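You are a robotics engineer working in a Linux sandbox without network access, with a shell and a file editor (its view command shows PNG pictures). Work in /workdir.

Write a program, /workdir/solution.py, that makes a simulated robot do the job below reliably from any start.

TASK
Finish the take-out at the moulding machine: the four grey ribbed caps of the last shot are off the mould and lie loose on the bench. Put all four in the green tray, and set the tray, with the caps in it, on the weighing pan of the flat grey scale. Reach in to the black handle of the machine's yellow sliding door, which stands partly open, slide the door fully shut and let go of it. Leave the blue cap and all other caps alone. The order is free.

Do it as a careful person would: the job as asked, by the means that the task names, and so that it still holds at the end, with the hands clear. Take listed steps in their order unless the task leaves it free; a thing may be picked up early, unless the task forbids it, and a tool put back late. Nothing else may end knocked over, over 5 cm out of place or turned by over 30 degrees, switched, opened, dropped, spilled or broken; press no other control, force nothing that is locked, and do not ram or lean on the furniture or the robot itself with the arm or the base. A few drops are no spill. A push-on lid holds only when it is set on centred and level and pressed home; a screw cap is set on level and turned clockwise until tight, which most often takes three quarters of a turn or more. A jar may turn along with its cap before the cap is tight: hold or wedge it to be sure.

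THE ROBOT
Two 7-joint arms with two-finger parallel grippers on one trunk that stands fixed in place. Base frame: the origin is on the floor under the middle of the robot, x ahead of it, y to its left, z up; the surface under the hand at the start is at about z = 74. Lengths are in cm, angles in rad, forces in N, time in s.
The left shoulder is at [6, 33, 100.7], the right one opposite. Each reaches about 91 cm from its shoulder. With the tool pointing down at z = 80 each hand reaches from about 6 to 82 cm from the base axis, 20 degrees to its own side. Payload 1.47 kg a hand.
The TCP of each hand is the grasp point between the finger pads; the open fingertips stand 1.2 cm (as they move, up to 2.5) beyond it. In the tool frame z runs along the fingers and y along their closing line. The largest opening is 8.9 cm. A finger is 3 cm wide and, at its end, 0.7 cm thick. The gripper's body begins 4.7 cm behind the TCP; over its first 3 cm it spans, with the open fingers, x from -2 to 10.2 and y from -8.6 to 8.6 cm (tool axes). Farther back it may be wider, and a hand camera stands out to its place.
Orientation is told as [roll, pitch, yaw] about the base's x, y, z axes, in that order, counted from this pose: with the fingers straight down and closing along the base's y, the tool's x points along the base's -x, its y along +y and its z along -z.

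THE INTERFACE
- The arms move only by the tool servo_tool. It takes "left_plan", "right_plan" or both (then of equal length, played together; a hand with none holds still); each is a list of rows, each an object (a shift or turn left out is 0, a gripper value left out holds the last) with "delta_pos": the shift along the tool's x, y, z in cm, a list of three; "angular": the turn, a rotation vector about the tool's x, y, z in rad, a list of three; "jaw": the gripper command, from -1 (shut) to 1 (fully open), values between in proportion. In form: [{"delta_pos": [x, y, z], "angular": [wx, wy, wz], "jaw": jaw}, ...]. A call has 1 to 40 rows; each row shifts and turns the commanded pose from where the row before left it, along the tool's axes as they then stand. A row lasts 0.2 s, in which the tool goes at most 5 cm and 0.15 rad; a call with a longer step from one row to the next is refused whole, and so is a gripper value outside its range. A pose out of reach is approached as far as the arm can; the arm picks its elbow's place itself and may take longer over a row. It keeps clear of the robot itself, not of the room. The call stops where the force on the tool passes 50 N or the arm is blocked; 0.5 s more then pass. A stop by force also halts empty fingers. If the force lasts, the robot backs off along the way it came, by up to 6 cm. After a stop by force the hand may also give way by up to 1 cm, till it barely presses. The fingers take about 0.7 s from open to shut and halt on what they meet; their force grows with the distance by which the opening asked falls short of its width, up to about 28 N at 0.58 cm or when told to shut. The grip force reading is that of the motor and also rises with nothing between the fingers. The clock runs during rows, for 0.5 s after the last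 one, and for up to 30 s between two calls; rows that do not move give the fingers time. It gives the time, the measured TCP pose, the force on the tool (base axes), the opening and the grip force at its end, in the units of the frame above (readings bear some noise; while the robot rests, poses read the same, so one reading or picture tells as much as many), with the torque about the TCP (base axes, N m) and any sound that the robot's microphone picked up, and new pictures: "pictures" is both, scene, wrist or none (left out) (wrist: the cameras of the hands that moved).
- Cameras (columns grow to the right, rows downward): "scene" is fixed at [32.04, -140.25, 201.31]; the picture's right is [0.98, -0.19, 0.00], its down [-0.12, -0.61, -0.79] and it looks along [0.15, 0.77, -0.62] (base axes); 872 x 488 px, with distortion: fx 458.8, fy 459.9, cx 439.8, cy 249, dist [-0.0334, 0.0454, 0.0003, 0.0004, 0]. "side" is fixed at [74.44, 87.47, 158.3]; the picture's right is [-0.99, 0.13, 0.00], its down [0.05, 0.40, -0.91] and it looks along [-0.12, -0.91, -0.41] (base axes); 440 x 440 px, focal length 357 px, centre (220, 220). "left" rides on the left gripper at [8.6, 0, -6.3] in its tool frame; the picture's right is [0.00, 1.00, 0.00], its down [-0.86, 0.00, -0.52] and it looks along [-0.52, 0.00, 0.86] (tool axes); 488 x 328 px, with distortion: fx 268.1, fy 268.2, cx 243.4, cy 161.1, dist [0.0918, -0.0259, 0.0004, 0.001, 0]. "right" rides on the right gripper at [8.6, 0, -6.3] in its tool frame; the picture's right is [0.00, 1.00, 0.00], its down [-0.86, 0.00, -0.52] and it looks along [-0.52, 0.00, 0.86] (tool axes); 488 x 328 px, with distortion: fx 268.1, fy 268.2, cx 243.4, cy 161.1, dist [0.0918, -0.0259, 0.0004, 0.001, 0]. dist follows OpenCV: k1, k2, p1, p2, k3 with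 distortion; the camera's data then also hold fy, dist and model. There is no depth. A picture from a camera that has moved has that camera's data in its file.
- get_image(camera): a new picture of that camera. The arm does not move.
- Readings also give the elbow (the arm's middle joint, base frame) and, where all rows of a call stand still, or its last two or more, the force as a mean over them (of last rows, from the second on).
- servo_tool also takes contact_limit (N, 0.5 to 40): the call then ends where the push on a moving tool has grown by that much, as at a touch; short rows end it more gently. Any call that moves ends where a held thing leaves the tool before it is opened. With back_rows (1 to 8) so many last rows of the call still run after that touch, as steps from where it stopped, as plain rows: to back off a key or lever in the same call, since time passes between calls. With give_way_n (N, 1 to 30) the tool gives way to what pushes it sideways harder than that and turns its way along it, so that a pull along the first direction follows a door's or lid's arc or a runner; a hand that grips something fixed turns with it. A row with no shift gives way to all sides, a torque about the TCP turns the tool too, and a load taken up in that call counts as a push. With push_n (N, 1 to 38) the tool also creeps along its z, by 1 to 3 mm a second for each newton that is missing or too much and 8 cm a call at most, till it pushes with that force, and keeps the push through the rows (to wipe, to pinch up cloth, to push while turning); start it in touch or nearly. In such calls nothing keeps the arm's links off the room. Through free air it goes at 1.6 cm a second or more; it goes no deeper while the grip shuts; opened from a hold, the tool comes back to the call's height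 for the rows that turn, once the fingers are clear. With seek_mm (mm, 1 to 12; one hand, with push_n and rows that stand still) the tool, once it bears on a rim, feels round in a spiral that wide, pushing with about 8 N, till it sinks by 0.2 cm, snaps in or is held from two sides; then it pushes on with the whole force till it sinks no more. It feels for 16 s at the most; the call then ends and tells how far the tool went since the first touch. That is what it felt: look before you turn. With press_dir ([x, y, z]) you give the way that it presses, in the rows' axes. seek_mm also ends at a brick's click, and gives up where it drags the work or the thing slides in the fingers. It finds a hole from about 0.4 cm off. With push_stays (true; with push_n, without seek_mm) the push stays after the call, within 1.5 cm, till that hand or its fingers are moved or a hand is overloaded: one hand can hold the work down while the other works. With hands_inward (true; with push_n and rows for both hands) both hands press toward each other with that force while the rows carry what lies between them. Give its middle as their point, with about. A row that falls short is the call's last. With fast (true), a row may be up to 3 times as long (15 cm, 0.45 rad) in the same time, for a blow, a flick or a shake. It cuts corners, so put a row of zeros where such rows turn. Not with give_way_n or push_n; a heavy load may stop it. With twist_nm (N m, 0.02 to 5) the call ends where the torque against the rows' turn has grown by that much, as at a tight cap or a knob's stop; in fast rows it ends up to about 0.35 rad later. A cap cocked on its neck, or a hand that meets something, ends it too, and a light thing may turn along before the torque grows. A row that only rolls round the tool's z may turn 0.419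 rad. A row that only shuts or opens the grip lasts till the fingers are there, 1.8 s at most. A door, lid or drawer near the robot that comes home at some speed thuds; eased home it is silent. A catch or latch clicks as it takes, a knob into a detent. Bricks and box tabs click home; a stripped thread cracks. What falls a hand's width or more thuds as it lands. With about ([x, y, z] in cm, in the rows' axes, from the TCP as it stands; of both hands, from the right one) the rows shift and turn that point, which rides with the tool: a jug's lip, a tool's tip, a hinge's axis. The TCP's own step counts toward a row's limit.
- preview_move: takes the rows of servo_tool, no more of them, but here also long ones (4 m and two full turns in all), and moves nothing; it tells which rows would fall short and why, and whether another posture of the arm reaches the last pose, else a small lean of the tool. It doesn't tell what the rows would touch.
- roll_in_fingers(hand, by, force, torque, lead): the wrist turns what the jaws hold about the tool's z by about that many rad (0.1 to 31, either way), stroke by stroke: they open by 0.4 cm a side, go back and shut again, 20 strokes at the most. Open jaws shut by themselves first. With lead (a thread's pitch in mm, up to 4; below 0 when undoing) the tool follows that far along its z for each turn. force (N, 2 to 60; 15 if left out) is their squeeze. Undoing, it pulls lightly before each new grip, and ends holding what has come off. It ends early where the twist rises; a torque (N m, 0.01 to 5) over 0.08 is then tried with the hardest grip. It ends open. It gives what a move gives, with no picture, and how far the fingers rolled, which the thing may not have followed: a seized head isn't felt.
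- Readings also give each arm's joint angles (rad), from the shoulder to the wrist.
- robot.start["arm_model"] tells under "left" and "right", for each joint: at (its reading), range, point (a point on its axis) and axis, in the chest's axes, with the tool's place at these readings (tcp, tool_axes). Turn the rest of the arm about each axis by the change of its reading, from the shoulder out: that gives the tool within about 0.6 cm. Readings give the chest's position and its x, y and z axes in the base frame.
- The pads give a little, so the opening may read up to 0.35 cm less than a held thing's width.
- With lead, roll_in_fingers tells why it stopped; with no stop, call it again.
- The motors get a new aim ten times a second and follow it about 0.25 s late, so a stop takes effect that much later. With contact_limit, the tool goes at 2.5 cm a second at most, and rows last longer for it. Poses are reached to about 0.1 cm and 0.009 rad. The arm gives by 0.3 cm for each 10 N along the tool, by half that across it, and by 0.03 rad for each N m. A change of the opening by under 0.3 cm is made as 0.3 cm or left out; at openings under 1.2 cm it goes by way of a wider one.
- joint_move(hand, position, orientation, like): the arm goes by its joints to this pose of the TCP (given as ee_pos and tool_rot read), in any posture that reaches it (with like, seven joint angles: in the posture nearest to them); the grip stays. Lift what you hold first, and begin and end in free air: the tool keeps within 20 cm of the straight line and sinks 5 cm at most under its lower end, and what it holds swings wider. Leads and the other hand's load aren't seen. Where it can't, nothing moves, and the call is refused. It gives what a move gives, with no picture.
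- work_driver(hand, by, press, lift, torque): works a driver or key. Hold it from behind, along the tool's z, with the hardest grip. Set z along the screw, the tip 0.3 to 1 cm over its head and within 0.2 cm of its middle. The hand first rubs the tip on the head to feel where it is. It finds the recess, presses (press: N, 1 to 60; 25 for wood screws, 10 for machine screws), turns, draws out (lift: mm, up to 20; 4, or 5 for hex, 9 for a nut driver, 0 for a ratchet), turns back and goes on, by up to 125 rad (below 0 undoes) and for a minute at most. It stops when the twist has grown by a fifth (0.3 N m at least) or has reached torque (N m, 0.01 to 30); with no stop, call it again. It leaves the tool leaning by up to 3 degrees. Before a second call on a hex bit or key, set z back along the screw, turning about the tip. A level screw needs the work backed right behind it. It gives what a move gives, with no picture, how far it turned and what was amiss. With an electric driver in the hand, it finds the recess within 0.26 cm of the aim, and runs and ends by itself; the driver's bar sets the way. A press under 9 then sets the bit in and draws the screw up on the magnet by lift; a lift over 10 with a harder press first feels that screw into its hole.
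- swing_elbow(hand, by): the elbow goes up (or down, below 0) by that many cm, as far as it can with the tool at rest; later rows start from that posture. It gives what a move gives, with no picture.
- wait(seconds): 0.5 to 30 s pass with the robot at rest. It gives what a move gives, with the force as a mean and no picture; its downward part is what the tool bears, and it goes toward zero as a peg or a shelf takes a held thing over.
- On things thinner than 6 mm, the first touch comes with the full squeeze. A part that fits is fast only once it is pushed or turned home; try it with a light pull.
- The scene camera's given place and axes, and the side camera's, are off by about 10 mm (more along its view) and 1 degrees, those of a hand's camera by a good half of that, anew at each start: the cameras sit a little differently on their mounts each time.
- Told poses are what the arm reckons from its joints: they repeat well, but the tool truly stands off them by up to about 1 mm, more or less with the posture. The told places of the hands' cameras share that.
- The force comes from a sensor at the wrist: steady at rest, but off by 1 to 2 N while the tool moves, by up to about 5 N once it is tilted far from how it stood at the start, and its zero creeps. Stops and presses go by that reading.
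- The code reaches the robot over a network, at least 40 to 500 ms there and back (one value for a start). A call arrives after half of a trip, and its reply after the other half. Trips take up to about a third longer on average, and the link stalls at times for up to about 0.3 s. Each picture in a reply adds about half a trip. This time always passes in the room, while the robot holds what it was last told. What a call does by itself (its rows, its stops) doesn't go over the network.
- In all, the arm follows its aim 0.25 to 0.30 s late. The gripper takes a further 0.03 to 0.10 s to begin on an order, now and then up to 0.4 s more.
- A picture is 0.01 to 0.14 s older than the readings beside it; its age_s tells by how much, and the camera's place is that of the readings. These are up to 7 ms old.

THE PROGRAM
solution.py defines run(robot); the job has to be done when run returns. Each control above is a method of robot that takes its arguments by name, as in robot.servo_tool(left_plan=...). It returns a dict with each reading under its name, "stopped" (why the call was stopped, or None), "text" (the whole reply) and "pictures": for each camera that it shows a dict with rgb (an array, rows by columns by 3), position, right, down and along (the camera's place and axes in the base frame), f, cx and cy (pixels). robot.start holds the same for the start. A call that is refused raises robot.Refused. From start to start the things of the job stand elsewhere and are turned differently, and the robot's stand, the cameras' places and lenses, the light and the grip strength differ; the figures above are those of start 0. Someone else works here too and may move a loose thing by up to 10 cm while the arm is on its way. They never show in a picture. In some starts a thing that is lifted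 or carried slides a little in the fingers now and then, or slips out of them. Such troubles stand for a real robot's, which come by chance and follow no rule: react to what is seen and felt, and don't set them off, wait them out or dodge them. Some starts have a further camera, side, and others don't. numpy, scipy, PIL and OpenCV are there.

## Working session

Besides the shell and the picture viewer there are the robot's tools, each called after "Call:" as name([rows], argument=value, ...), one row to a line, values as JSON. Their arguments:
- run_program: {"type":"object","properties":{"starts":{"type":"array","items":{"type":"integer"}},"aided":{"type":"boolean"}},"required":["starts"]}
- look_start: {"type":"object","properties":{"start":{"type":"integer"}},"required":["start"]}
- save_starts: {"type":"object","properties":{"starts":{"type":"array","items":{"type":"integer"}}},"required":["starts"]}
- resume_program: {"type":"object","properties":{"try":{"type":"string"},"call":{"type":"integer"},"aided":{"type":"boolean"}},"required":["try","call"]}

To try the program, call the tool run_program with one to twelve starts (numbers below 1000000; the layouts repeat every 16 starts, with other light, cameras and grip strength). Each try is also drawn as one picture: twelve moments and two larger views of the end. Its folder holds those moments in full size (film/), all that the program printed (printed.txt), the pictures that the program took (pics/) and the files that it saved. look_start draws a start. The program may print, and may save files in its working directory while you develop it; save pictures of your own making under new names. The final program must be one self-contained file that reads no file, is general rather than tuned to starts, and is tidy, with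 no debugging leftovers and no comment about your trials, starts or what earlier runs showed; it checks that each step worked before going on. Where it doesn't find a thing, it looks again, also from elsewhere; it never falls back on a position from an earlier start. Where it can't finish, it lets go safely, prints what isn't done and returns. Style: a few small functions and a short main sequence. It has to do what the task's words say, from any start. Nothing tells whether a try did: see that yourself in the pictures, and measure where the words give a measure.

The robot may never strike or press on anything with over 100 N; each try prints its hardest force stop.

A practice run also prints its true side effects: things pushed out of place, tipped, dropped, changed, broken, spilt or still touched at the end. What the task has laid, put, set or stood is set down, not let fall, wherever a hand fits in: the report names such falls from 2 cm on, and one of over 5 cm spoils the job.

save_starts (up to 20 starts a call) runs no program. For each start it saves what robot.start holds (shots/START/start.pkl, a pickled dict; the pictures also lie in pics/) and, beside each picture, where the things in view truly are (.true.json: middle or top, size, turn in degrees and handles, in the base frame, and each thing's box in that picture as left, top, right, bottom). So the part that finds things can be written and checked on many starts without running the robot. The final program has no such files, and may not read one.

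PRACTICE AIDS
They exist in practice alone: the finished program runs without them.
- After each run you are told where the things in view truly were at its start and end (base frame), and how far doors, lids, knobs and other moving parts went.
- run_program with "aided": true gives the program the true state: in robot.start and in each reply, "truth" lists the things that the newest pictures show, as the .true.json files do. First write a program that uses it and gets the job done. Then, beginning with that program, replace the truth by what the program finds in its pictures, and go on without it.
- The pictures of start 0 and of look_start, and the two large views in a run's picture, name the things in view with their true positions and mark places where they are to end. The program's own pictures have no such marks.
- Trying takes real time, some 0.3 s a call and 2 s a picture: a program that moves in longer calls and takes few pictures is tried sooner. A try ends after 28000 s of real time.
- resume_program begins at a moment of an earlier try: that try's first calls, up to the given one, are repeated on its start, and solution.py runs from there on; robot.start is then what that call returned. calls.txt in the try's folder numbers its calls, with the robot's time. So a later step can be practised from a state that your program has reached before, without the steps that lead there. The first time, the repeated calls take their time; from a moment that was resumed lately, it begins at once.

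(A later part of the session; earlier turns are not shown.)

View /workdir/dev/m_scene0.png

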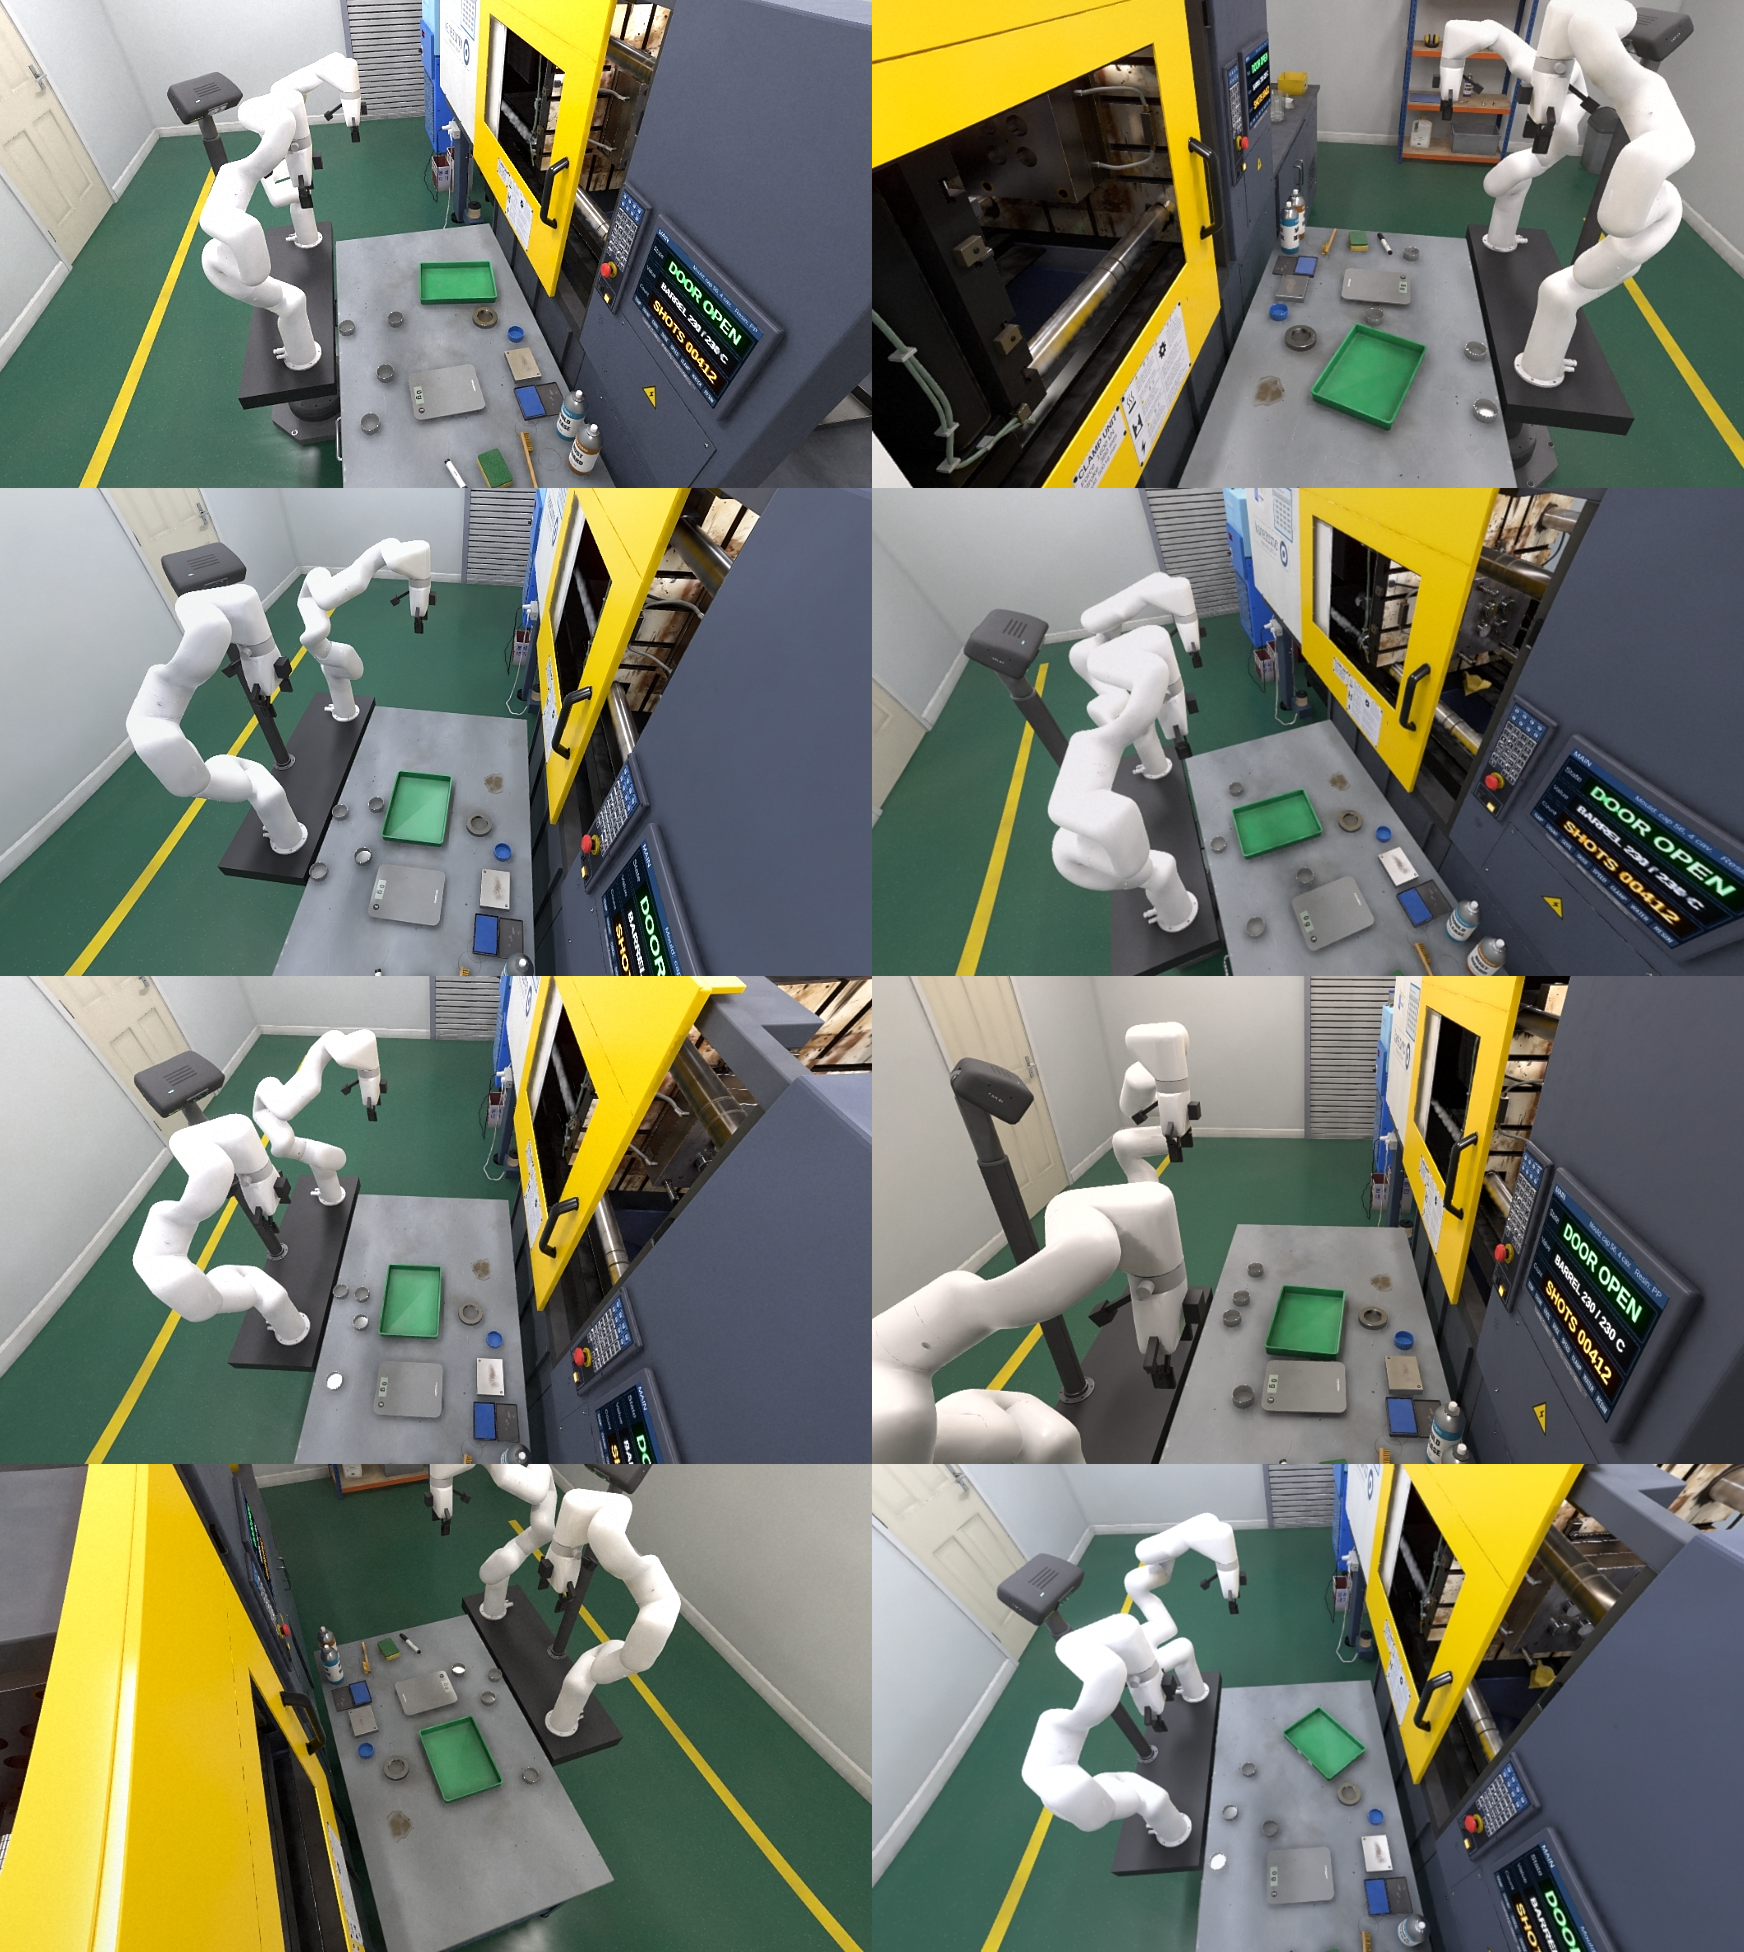

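View /workdir/dev/m_right.png

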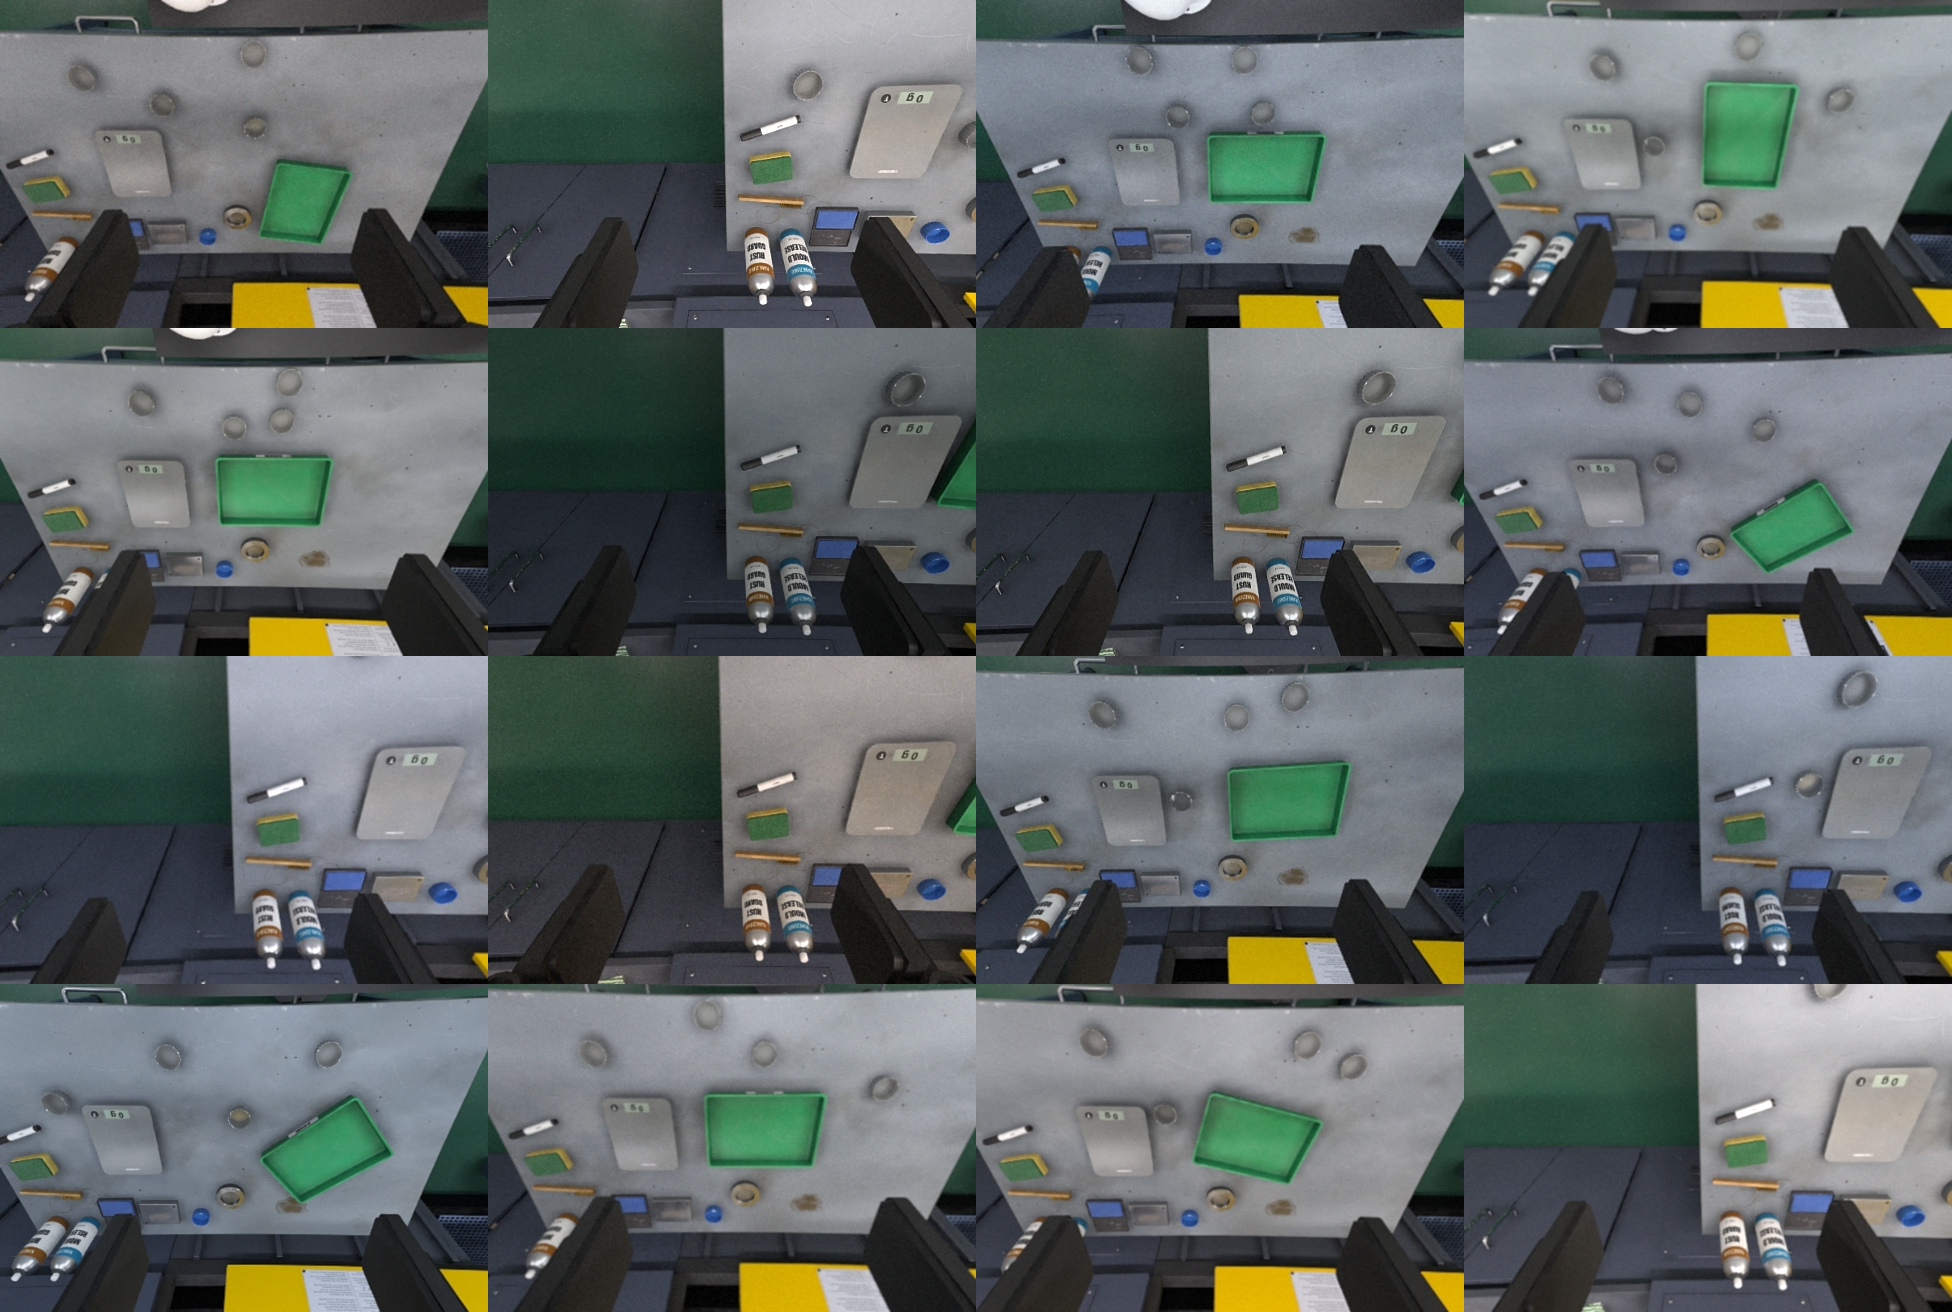

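```bash
cd /workdir; python3 - <<'E'
import cv2,numpy as np
a=cv2.imread('shots/5/pics/000_scene.png')[130:488,300:700]
cv2.imwrite('dev/z1.png',cv2.resize(a,None,fx=3.5,fy=3.5,interpolation=cv2.INTER_CUBIC))
ims=[cv2.imread(f'/workdir/shots/{i}/pics/000_side.png') for i in range(16)]
cv2.imwrite(f'/workdir/dev/m_side.png',np.vstack([np.hstack(ims[j:j+4]) for j in range(0,16,4)]))
ims=[cv2.imread(f'/workdir/shots/{i}/pics/000_left.png') for i in range(16)]
cv2.imwrite(f'/workdir/dev/m_left.png',np.vstack([np.hstack(ims[j:j+4]) for j in range(0,16,4)]))
E
```

```text
(no output)
```

View /workdir/dev/z1.png

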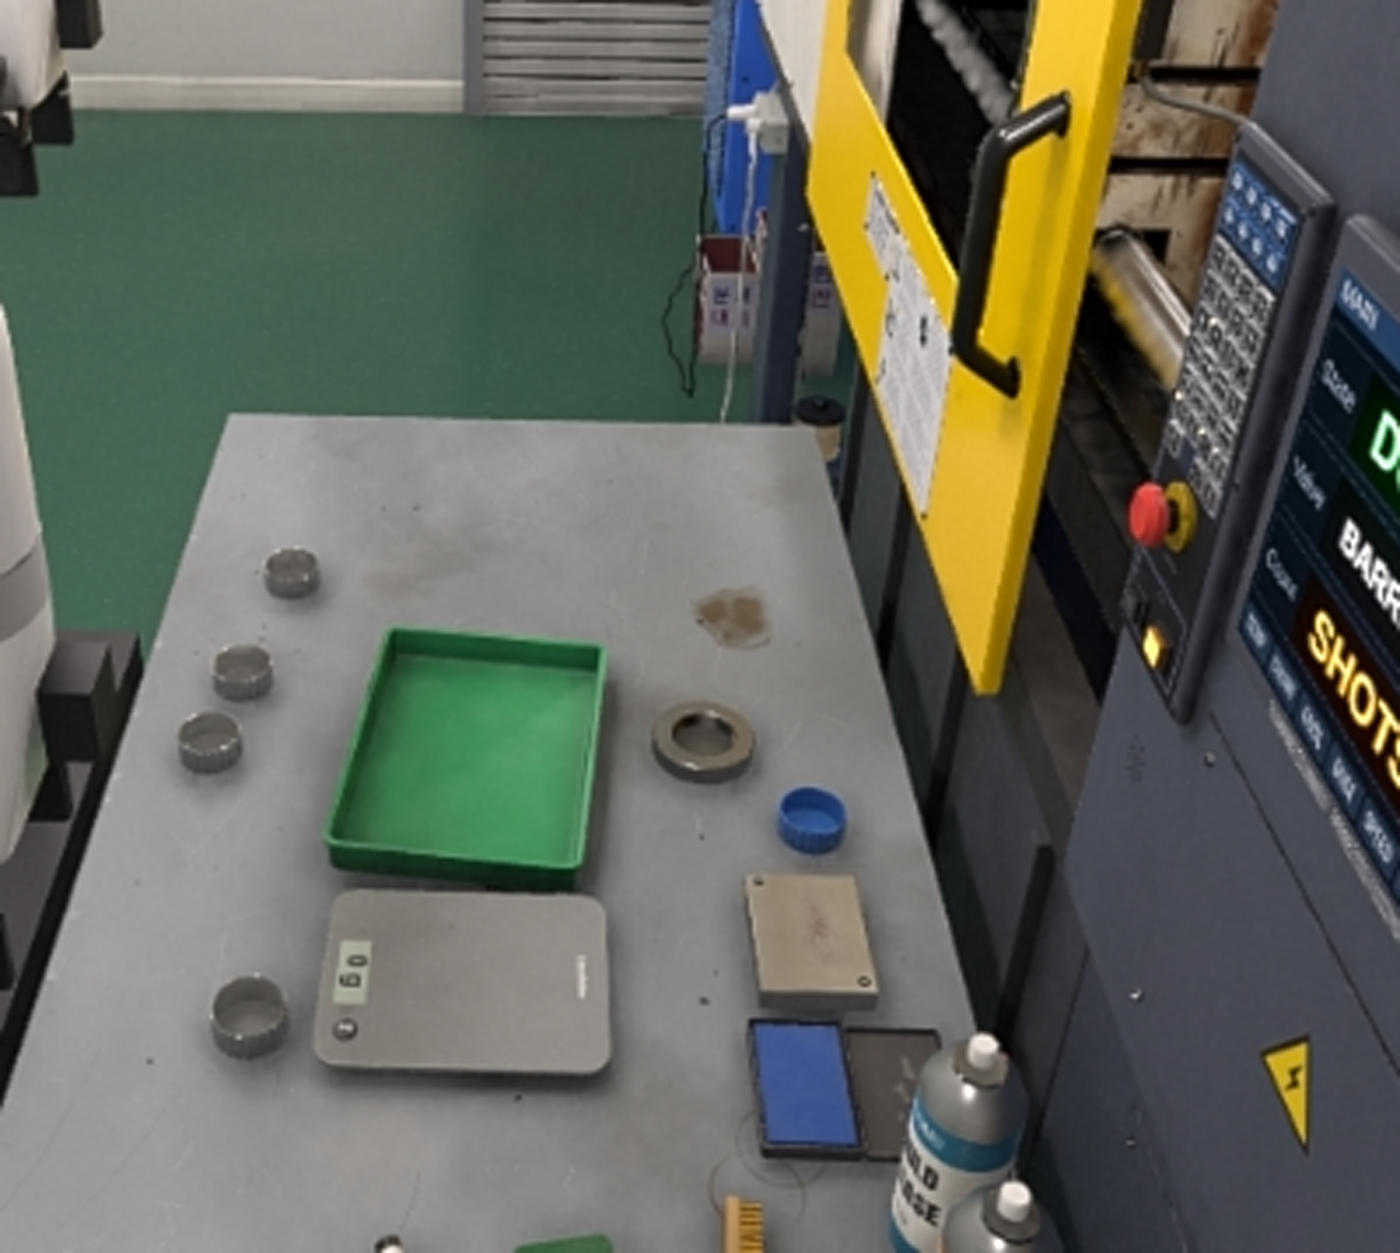

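View /workdir/dev/m_scene1.png

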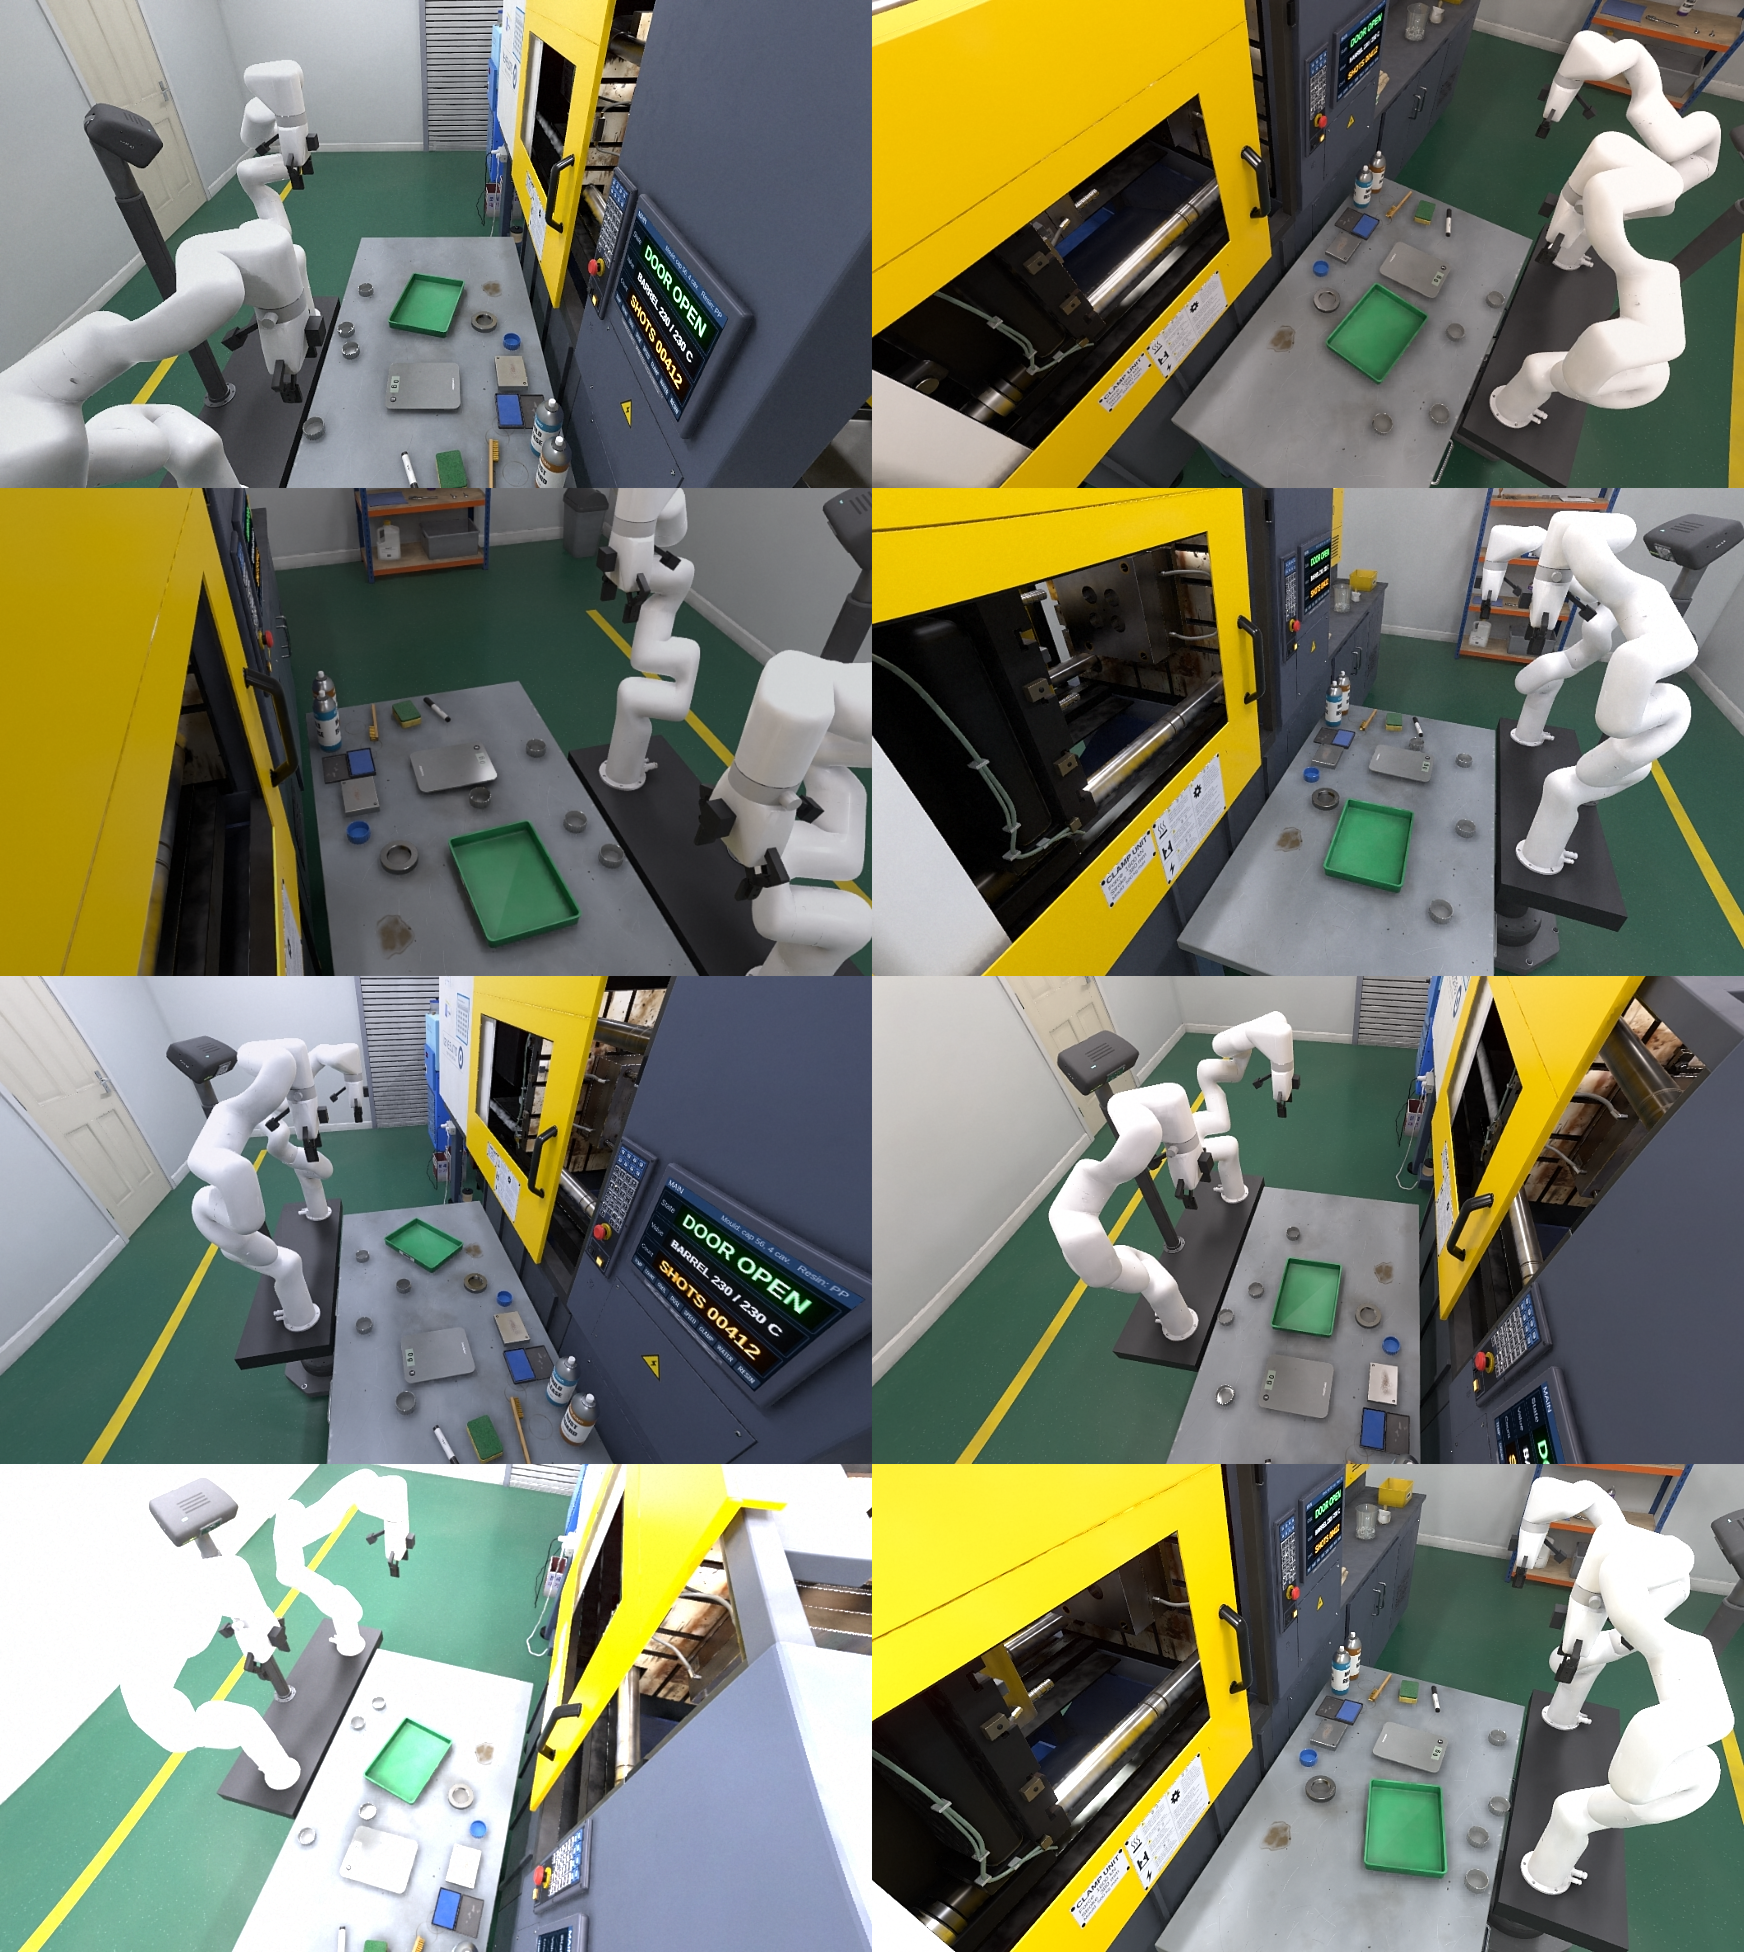

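Call:
save_starts(starts=[16,17,18,19,1004,1005,2006,2007,30008,30009,400010,400011,555564,555565,999998,999999])

```text
shots/16: start.pkl, pics/000_scene.true.json, pics/000_right.true.json, pics/000_left.true.json, pics/000_side.true.json
shots/17: start.pkl, pics/000_scene.true.json, pics/000_right.true.json, pics/000_left.true.json, pics/000_side.true.json
shots/18: start.pkl, pics/000_scene.true.json, pics/000_right.true.json, pics/000_left.true.json, pics/000_side.true.json
shots/19: start.pkl, pics/000_scene.true.json, pics/000_right.true.json, pics/000_left.true.json, pics/000_side.true.json
shots/1004: start.pkl, pics/000_scene.true.json, pics/000_right.true.json, pics/000_left.true.json, pics/000_side.true.json
shots/1005: start.pkl, pics/000_scene.true.json, pics/000_right.true.json, pics/000_left.true.json, pics/000_side.true.json
shots/2006: start.pkl, pics/000_scene.true.json, pics/000_right.true.json, pics/000_left.true.json, pics/000_side.true.json
shots/2007: start.pkl, pics/000_scene.true.json, pics/000_right.true.json, pics/000_left.true.json, pics/000_side.true.json
shots/30008: start.pkl, pics/000_scene.true.json, pics/000_right.true.json, pics/000_left.true.json, pics/000_side.true.json
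shots/30009: start.pkl, pics/000_scene.true.json, pics/000_right.true.json, pics/000_left.true.json, pics/000_side.true.json
shots/400010: start.pkl, pics/000_scene.true.json, pics/000_right.true.json, pics/000_left.true.json, pics/000_side.true.json
shots/400011: start.pkl, pics/000_scene.true.json, pics/000_right.true.json, pics/000_left.true.json, pics/000_side.true.json
shots/555564: start.pkl, pics/000_scene.true.json, pics/000_right.true.json, pics/000_left.true.json, pics/000_side.true.json
shots/555565: start.pkl, pics/000_scene.true.json, pics/000_right.true.json, pics/000_left.true.json, pics/000_side.true.json
shots/999998: start.pkl, pics/000_scene.true.json, pics/000_right.true.json, pics/000_left.true.json, pics/000_side.true.json
shots/999999: start.pkl, pics/000_scene.true.json, pics/000_right.true.json, pics/000_left.true.json, pics/000_side.true.json
```

```bash
cd /workdir; cat > solution.py <<'E'
import numpy as np, pickle, time
from scipy.spatial.transform import Rotation as Rot
R0=np.diag([-1.,1,-1])
def rot(rpy): return Rot.from_euler('xyz',rpy).as_matrix()@R0
class B:
    def __init__(s,robot,hand): s.r=robot; s.h=hand; s.o=robot.start; s.log=[]
    @property
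    def p(s): return np.array(s.o[s.h+'_ee_pos'])
    @property
    def R(s): return rot(s.o[s.h+'_tool_rot'])
    def rows(s,p,R,step=4.5,jaw=None):
        p0,Ra=s.p,s.R
        w=Rot.from_matrix(Ra.T@R).as_rotvec(); d=np.array(p)-p0
        n=int(max(1,np.ceil(np.linalg.norm(d)/step),np.ceil(np.linalg.norm(w)/.14)))
        out=[]
        for i in range(n):
            Ri=Ra@Rot.from_rotvec(w*i/n).as_matrix()
            r={'delta_pos':(Ri.T@d/n).tolist(),'angular':(w/n).tolist()}
            if jaw is not None: r['jaw']=jaw
            out.append(r)
        return out
    def go(s,p,R,pic='none',jaw=None,step=4.5,**k):
        t=time.time()
        s.o=s.r.servo_tool(**{s.h+'_plan':s.rows(p,R,step,jaw)},pictures=pic,**k)
        print('go',np.round(p,1),'->',s.p,s.o[s.h+'_tool_rot'],s.o['stopped'],s.o[s.h+'_joint angles'],s.o[s.h+'_ft_force'],s.o[s.h+'_gripper_width'],s.o['clock'],round(time.time()-t,1))
        s.log.append(s.o)
        return s.o
def run(robot):
    b=B(robot,'right')
    print([m for m in dir(robot) if not m.startswith('_')])
    th={t['name']:t for t in robot.start['truth']} if isinstance(robot.start['truth'],list) else robot.start['truth']
    print(th)
    o=b.go([40,-40,115],rot([0,0,0]),'wrist'); print(o['text']); print(o.keys())
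    o=b.go([45,-40,115],rot([0,.5,0]),'wrist')
    o=b.go([38,-46.6,90],rot([0,0,0]),'wrist')
    o=b.go([33,-46.6,83],rot([0,0,0]),'wrist')
    print(robot.preview_move(right_plan=b.rows([21,-30,76],rot([0,0,0]))))
    print(robot.preview_move(right_plan=b.rows([21,-30,76],rot([0,0,1.5]))))
    print(robot.preview_move(right_plan=b.rows([21,-30,76],rot([0,0,-1.5]))))
    print(robot.preview_move(right_plan=b.rows([99,-30,76],rot([0,0,0]))))
    o=b.go([33,-46.6,76.6],rot([0,0,0]),'wrist',contact_limit=8)
    o=b.go(b.p,b.R,'wrist',jaw=-1);print(o['text'])
    o=b.go([33,-46.6,82],b.R,'wrist');print(o['text'])
    o=b.go([33,-46.6,74],b.R,'wrist',contact_limit=4);print(o['text'])
    o=b.go(b.p,b.R,'none',jaw=1);print(o['text'])
    o=b.go([35,-40,110],b.R,'none')
    o=b.go([55,-30,115],rot([0,-1.1,0]),'wrist')
    o=b.go([70,-27,117],rot([0,-1.57,0]),'both')
    o=b.go([80,-25,117],rot([0,-1.57,0]),'both')
    o=b.go([76,-42,117],rot([0,-1.57,0]),'wrist')
    pickle.dump(b.log,open('log.pkl','wb'))
E
```

```text
(no output)
```

Call:
run_program(starts=[0], aided=true)

```text
start 0: the program ran to its end; ended at 30 s after 18 calls; force stops 0; side effects: none; picture: runs/003_start0/film.png
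truly, at the start (base frame, cm): moulded cap from the upper near mould core middle [21.4, -24.4, 75.3], turned -103.0 degrees; green cap tray middle [65.3, -9.1, 75.7], turned 171.0 degrees; moulded cap from the upper far mould core middle [33.0, -46.6, 75.3], turned -151.0 degrees; moulded cap from the lower near mould core middle [39.1, -23.7, 75.3], turned 122.0 degrees; moulded cap from the lower far mould core middle [26.8, -63.6, 75.3], turned -29.0 degrees; bench scale pan top [52.8, -57.0, 75.8], turned -90.0 degrees; yellow safety door middle [95.6, 23.6, 151.0], slid to 20.0 (shut 0.0, open 82.0)
truly, at the end (base frame, cm): moulded cap from the upper near mould core middle [21.4, -24.4, 75.3], turned -103.0 degrees; green cap tray middle [65.3, -9.1, 75.7], turned 171.0 degrees; moulded cap from the upper far mould core middle [33.1, -46.6, 75.3], turned -151.0 degrees; moulded cap from the lower near mould core middle [39.1, -23.7, 75.3], turned 122.0 degrees; moulded cap from the lower far mould core middle [26.8, -63.6, 75.3], turned -29.0 degrees; bench scale pan top [52.8, -57.0, 75.8], turned -90.0 degrees; yellow safety door middle [95.6, 23.6, 151.0], slid to 20.0 (shut 0.0, open 82.0); power off button middle [94.5, -57.1, 112.6], slid to -0.0 (shut 0.0, open 0.3); cycle start key middle [94.8, -56.4, 124.5], slid to -0.0 (shut 0.0, open 0.2); emergency stop button middle [93.1, -59.6, 121.0], slid to 0.0 (shut 0.0, open 0.6); semi-auto key middle [94.8, -56.4, 126.6], slid to -0.0 (shut 0.0, open 0.2); mould open key middle [94.8, -56.4, 128.6], slid to -0.0 (shut 0.0, open 0.2); manual mode key middle [94.8, -58.5, 126.6], slid to -0.0 (shut 0.0, open 0.2); nozzle in key middle [94.8, -56.4, 130.6], slid to -0.0 (shut 0.0, open 0.2); power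 on button middle [94.5, -61.7, 112.6], slid to -0.0 (shut 0.0, open 0.3); cycle stop key middle [94.8, -60.7, 124.5], slid to -0.0 (shut 0.0, open 0.2)
truly, parts that move: yellow safety door slides from 0 (shut) to 820 (open) mm: 200 at the start, 200 to 200 on the way, 200 at the end; bench scale tare button slides from 0 (shut) to 2 (open) mm: -0 at the start, -0 to -0 on the way, -0 at the end; right bench drawer slides from 0 (shut) to 360 (open) mm: 0 at the start, 0 to 0 on the way, 0 at the end; left bench drawer slides from 0 (shut) to 360 (open) mm: 0 at the start, 0 to 0 on the way, 0 at the end; power off button slides from 0 (shut) to 3 (open) mm: -0 at the start, -0 to -0 on the way, -0 at the end; cycle start key slides from 0 (shut) to 2 (open) mm: -0 at the start, -0 to -0 on the way, -0 at the end; semi-auto key slides from 0 (shut) to 2 (open) mm: -0 at the start, -0 to -0 on the way, -0 at the end; mould open key slides from 0 (shut) to 2 (open) mm: -0 at the start, -0 to -0 on the way, -0 at the end
 angles: [1.124, -0.724, -0.517, 1.728, -0.377, 2.042, -2.597]
left_elbow: [1.43, 48.59, 125.7]
right_ee_pos: [33.05, -46.57, 76.53]
right_tool_rot: [-0.002, -0.004, 0.002]
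right_ft_force: [0.1, -0.1, 0.0]
right_moment: [0.01, 0.01, 0.0]
right_gripper_width: 5.76
right_grip_force: 27.8
right_joint angles: [0.913, -1.187, -1.569, 2.721, -1.41, 1.22, -2.679]
right_elbow: [-6.4, -57.71, 111.71]
right joints allow a turn about the tool's z of: [6.283, -0.349]
chest position: [-0.01, -0.01, 100.69]
chest axes: [[1.0, 0.0, 0.0], [0.0, 1.0, 0.0], [0.0, 0.0, 1.0]]
stopped in row 2 (right hand): the force on the tool changed by as much as was asked; the commanded pose now lies on the row's line, as far along as the tool got
go [ 33.  -46.6  76.5] -> [ 33.04 -46.58  76.53] [-0.002, -0.004, 0.002] None [0.913, -1.187, -1.569, 2.721, -1.41, 1.22, -2.679] [0.3, -0.2, 0.2] 8.88 19.4 2.1
clock: 19.4
left_ee_pos: [32.69, 32.98, 122.9]
left_tool_rot: [0.001, 0.002, 0.0]
left_ft_force: [0.0, -0.1, 0.0]
left_mean force: [0.02, -0.04, 0.04]
left_moment: [-0.01, 0.0, 0.0]
left_gripper_width: 8.88
left_grip_force: 0.0
left_joint angles: [1.124, -0.724, -0.517, 1.728, -0.377, 2.042, -2.597]
left_elbow: [1.43, 48.59, 125.7]
right_ee_pos: [33.04, -46.58, 76.53]
right_tool_rot: [-0.002, -0.004, 0.002]
right_ft_force: [0.3, -0.2, 0.2]
right_mean force: [0.19, -0.03, 0.1]
right_moment: [0.02, 0.05, 0.0]
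right_gripper_width: 8.88
right_grip_force: 0.0
right_joint angles: [0.913, -1.187, -1.569, 2.721, -1.41, 1.22, -2.679]
right_elbow: [-6.49, -57.71, 111.68]
right joints allow a turn about the tool's z of: [6.283, -0.349]
chest position: [-0.01, -0.01, 100.69]
chest axes: [[1.0, 0.0, 0.0], [0.0, 1.0, 0.0], [0.0, 0.0, 1.0]]
go [ 35 -40 110] -> [ 34.96 -39.98 109.94] [-0.002, -0.005, 0.0] None [1.056, -0.993, -0.691, 2.152, -0.586, 1.808, -2.669] [0.3, -0.4, -0.1] 8.88 21.7 3.1
go [ 55 -30 115] -> [ 55.02 -29.98 114.98] [-0.003, -1.092, 0.002] None [1.101, -0.871, -0.826, 2.428, -1.567, 0.651, -1.99] [0.8, -0.3, 0.3] 8.88 24.0 3.9
go [ 70 -27 117] -> [ 69.99 -27.05 117.06] [2.511, -1.571, -2.515] None [1.754, -0.731, -1.395, 2.066, -2.637, 0.689, -1.166] [0.8, 0.3, 0.1] 8.88 26.5 4.8
go [ 80 -25 117] -> [ 79.94 -24.86 117.06] [3.048, -1.571, -3.04] None [2.227, -0.824, -1.733, 1.651, -2.646, 0.62, -1.269] [1.0, 0.3, 0.2] 8.88 28.0 3.0
go [ 76 -42 117] -> [ 75.97 -41.9  116.98] [2.765, -1.571, -2.759] None [1.81, -0.901, -1.611, 1.703, -2.82, 0.333, -1.211] [1.8, 0.5, 0.0] 8.88 29.7 3.0
```

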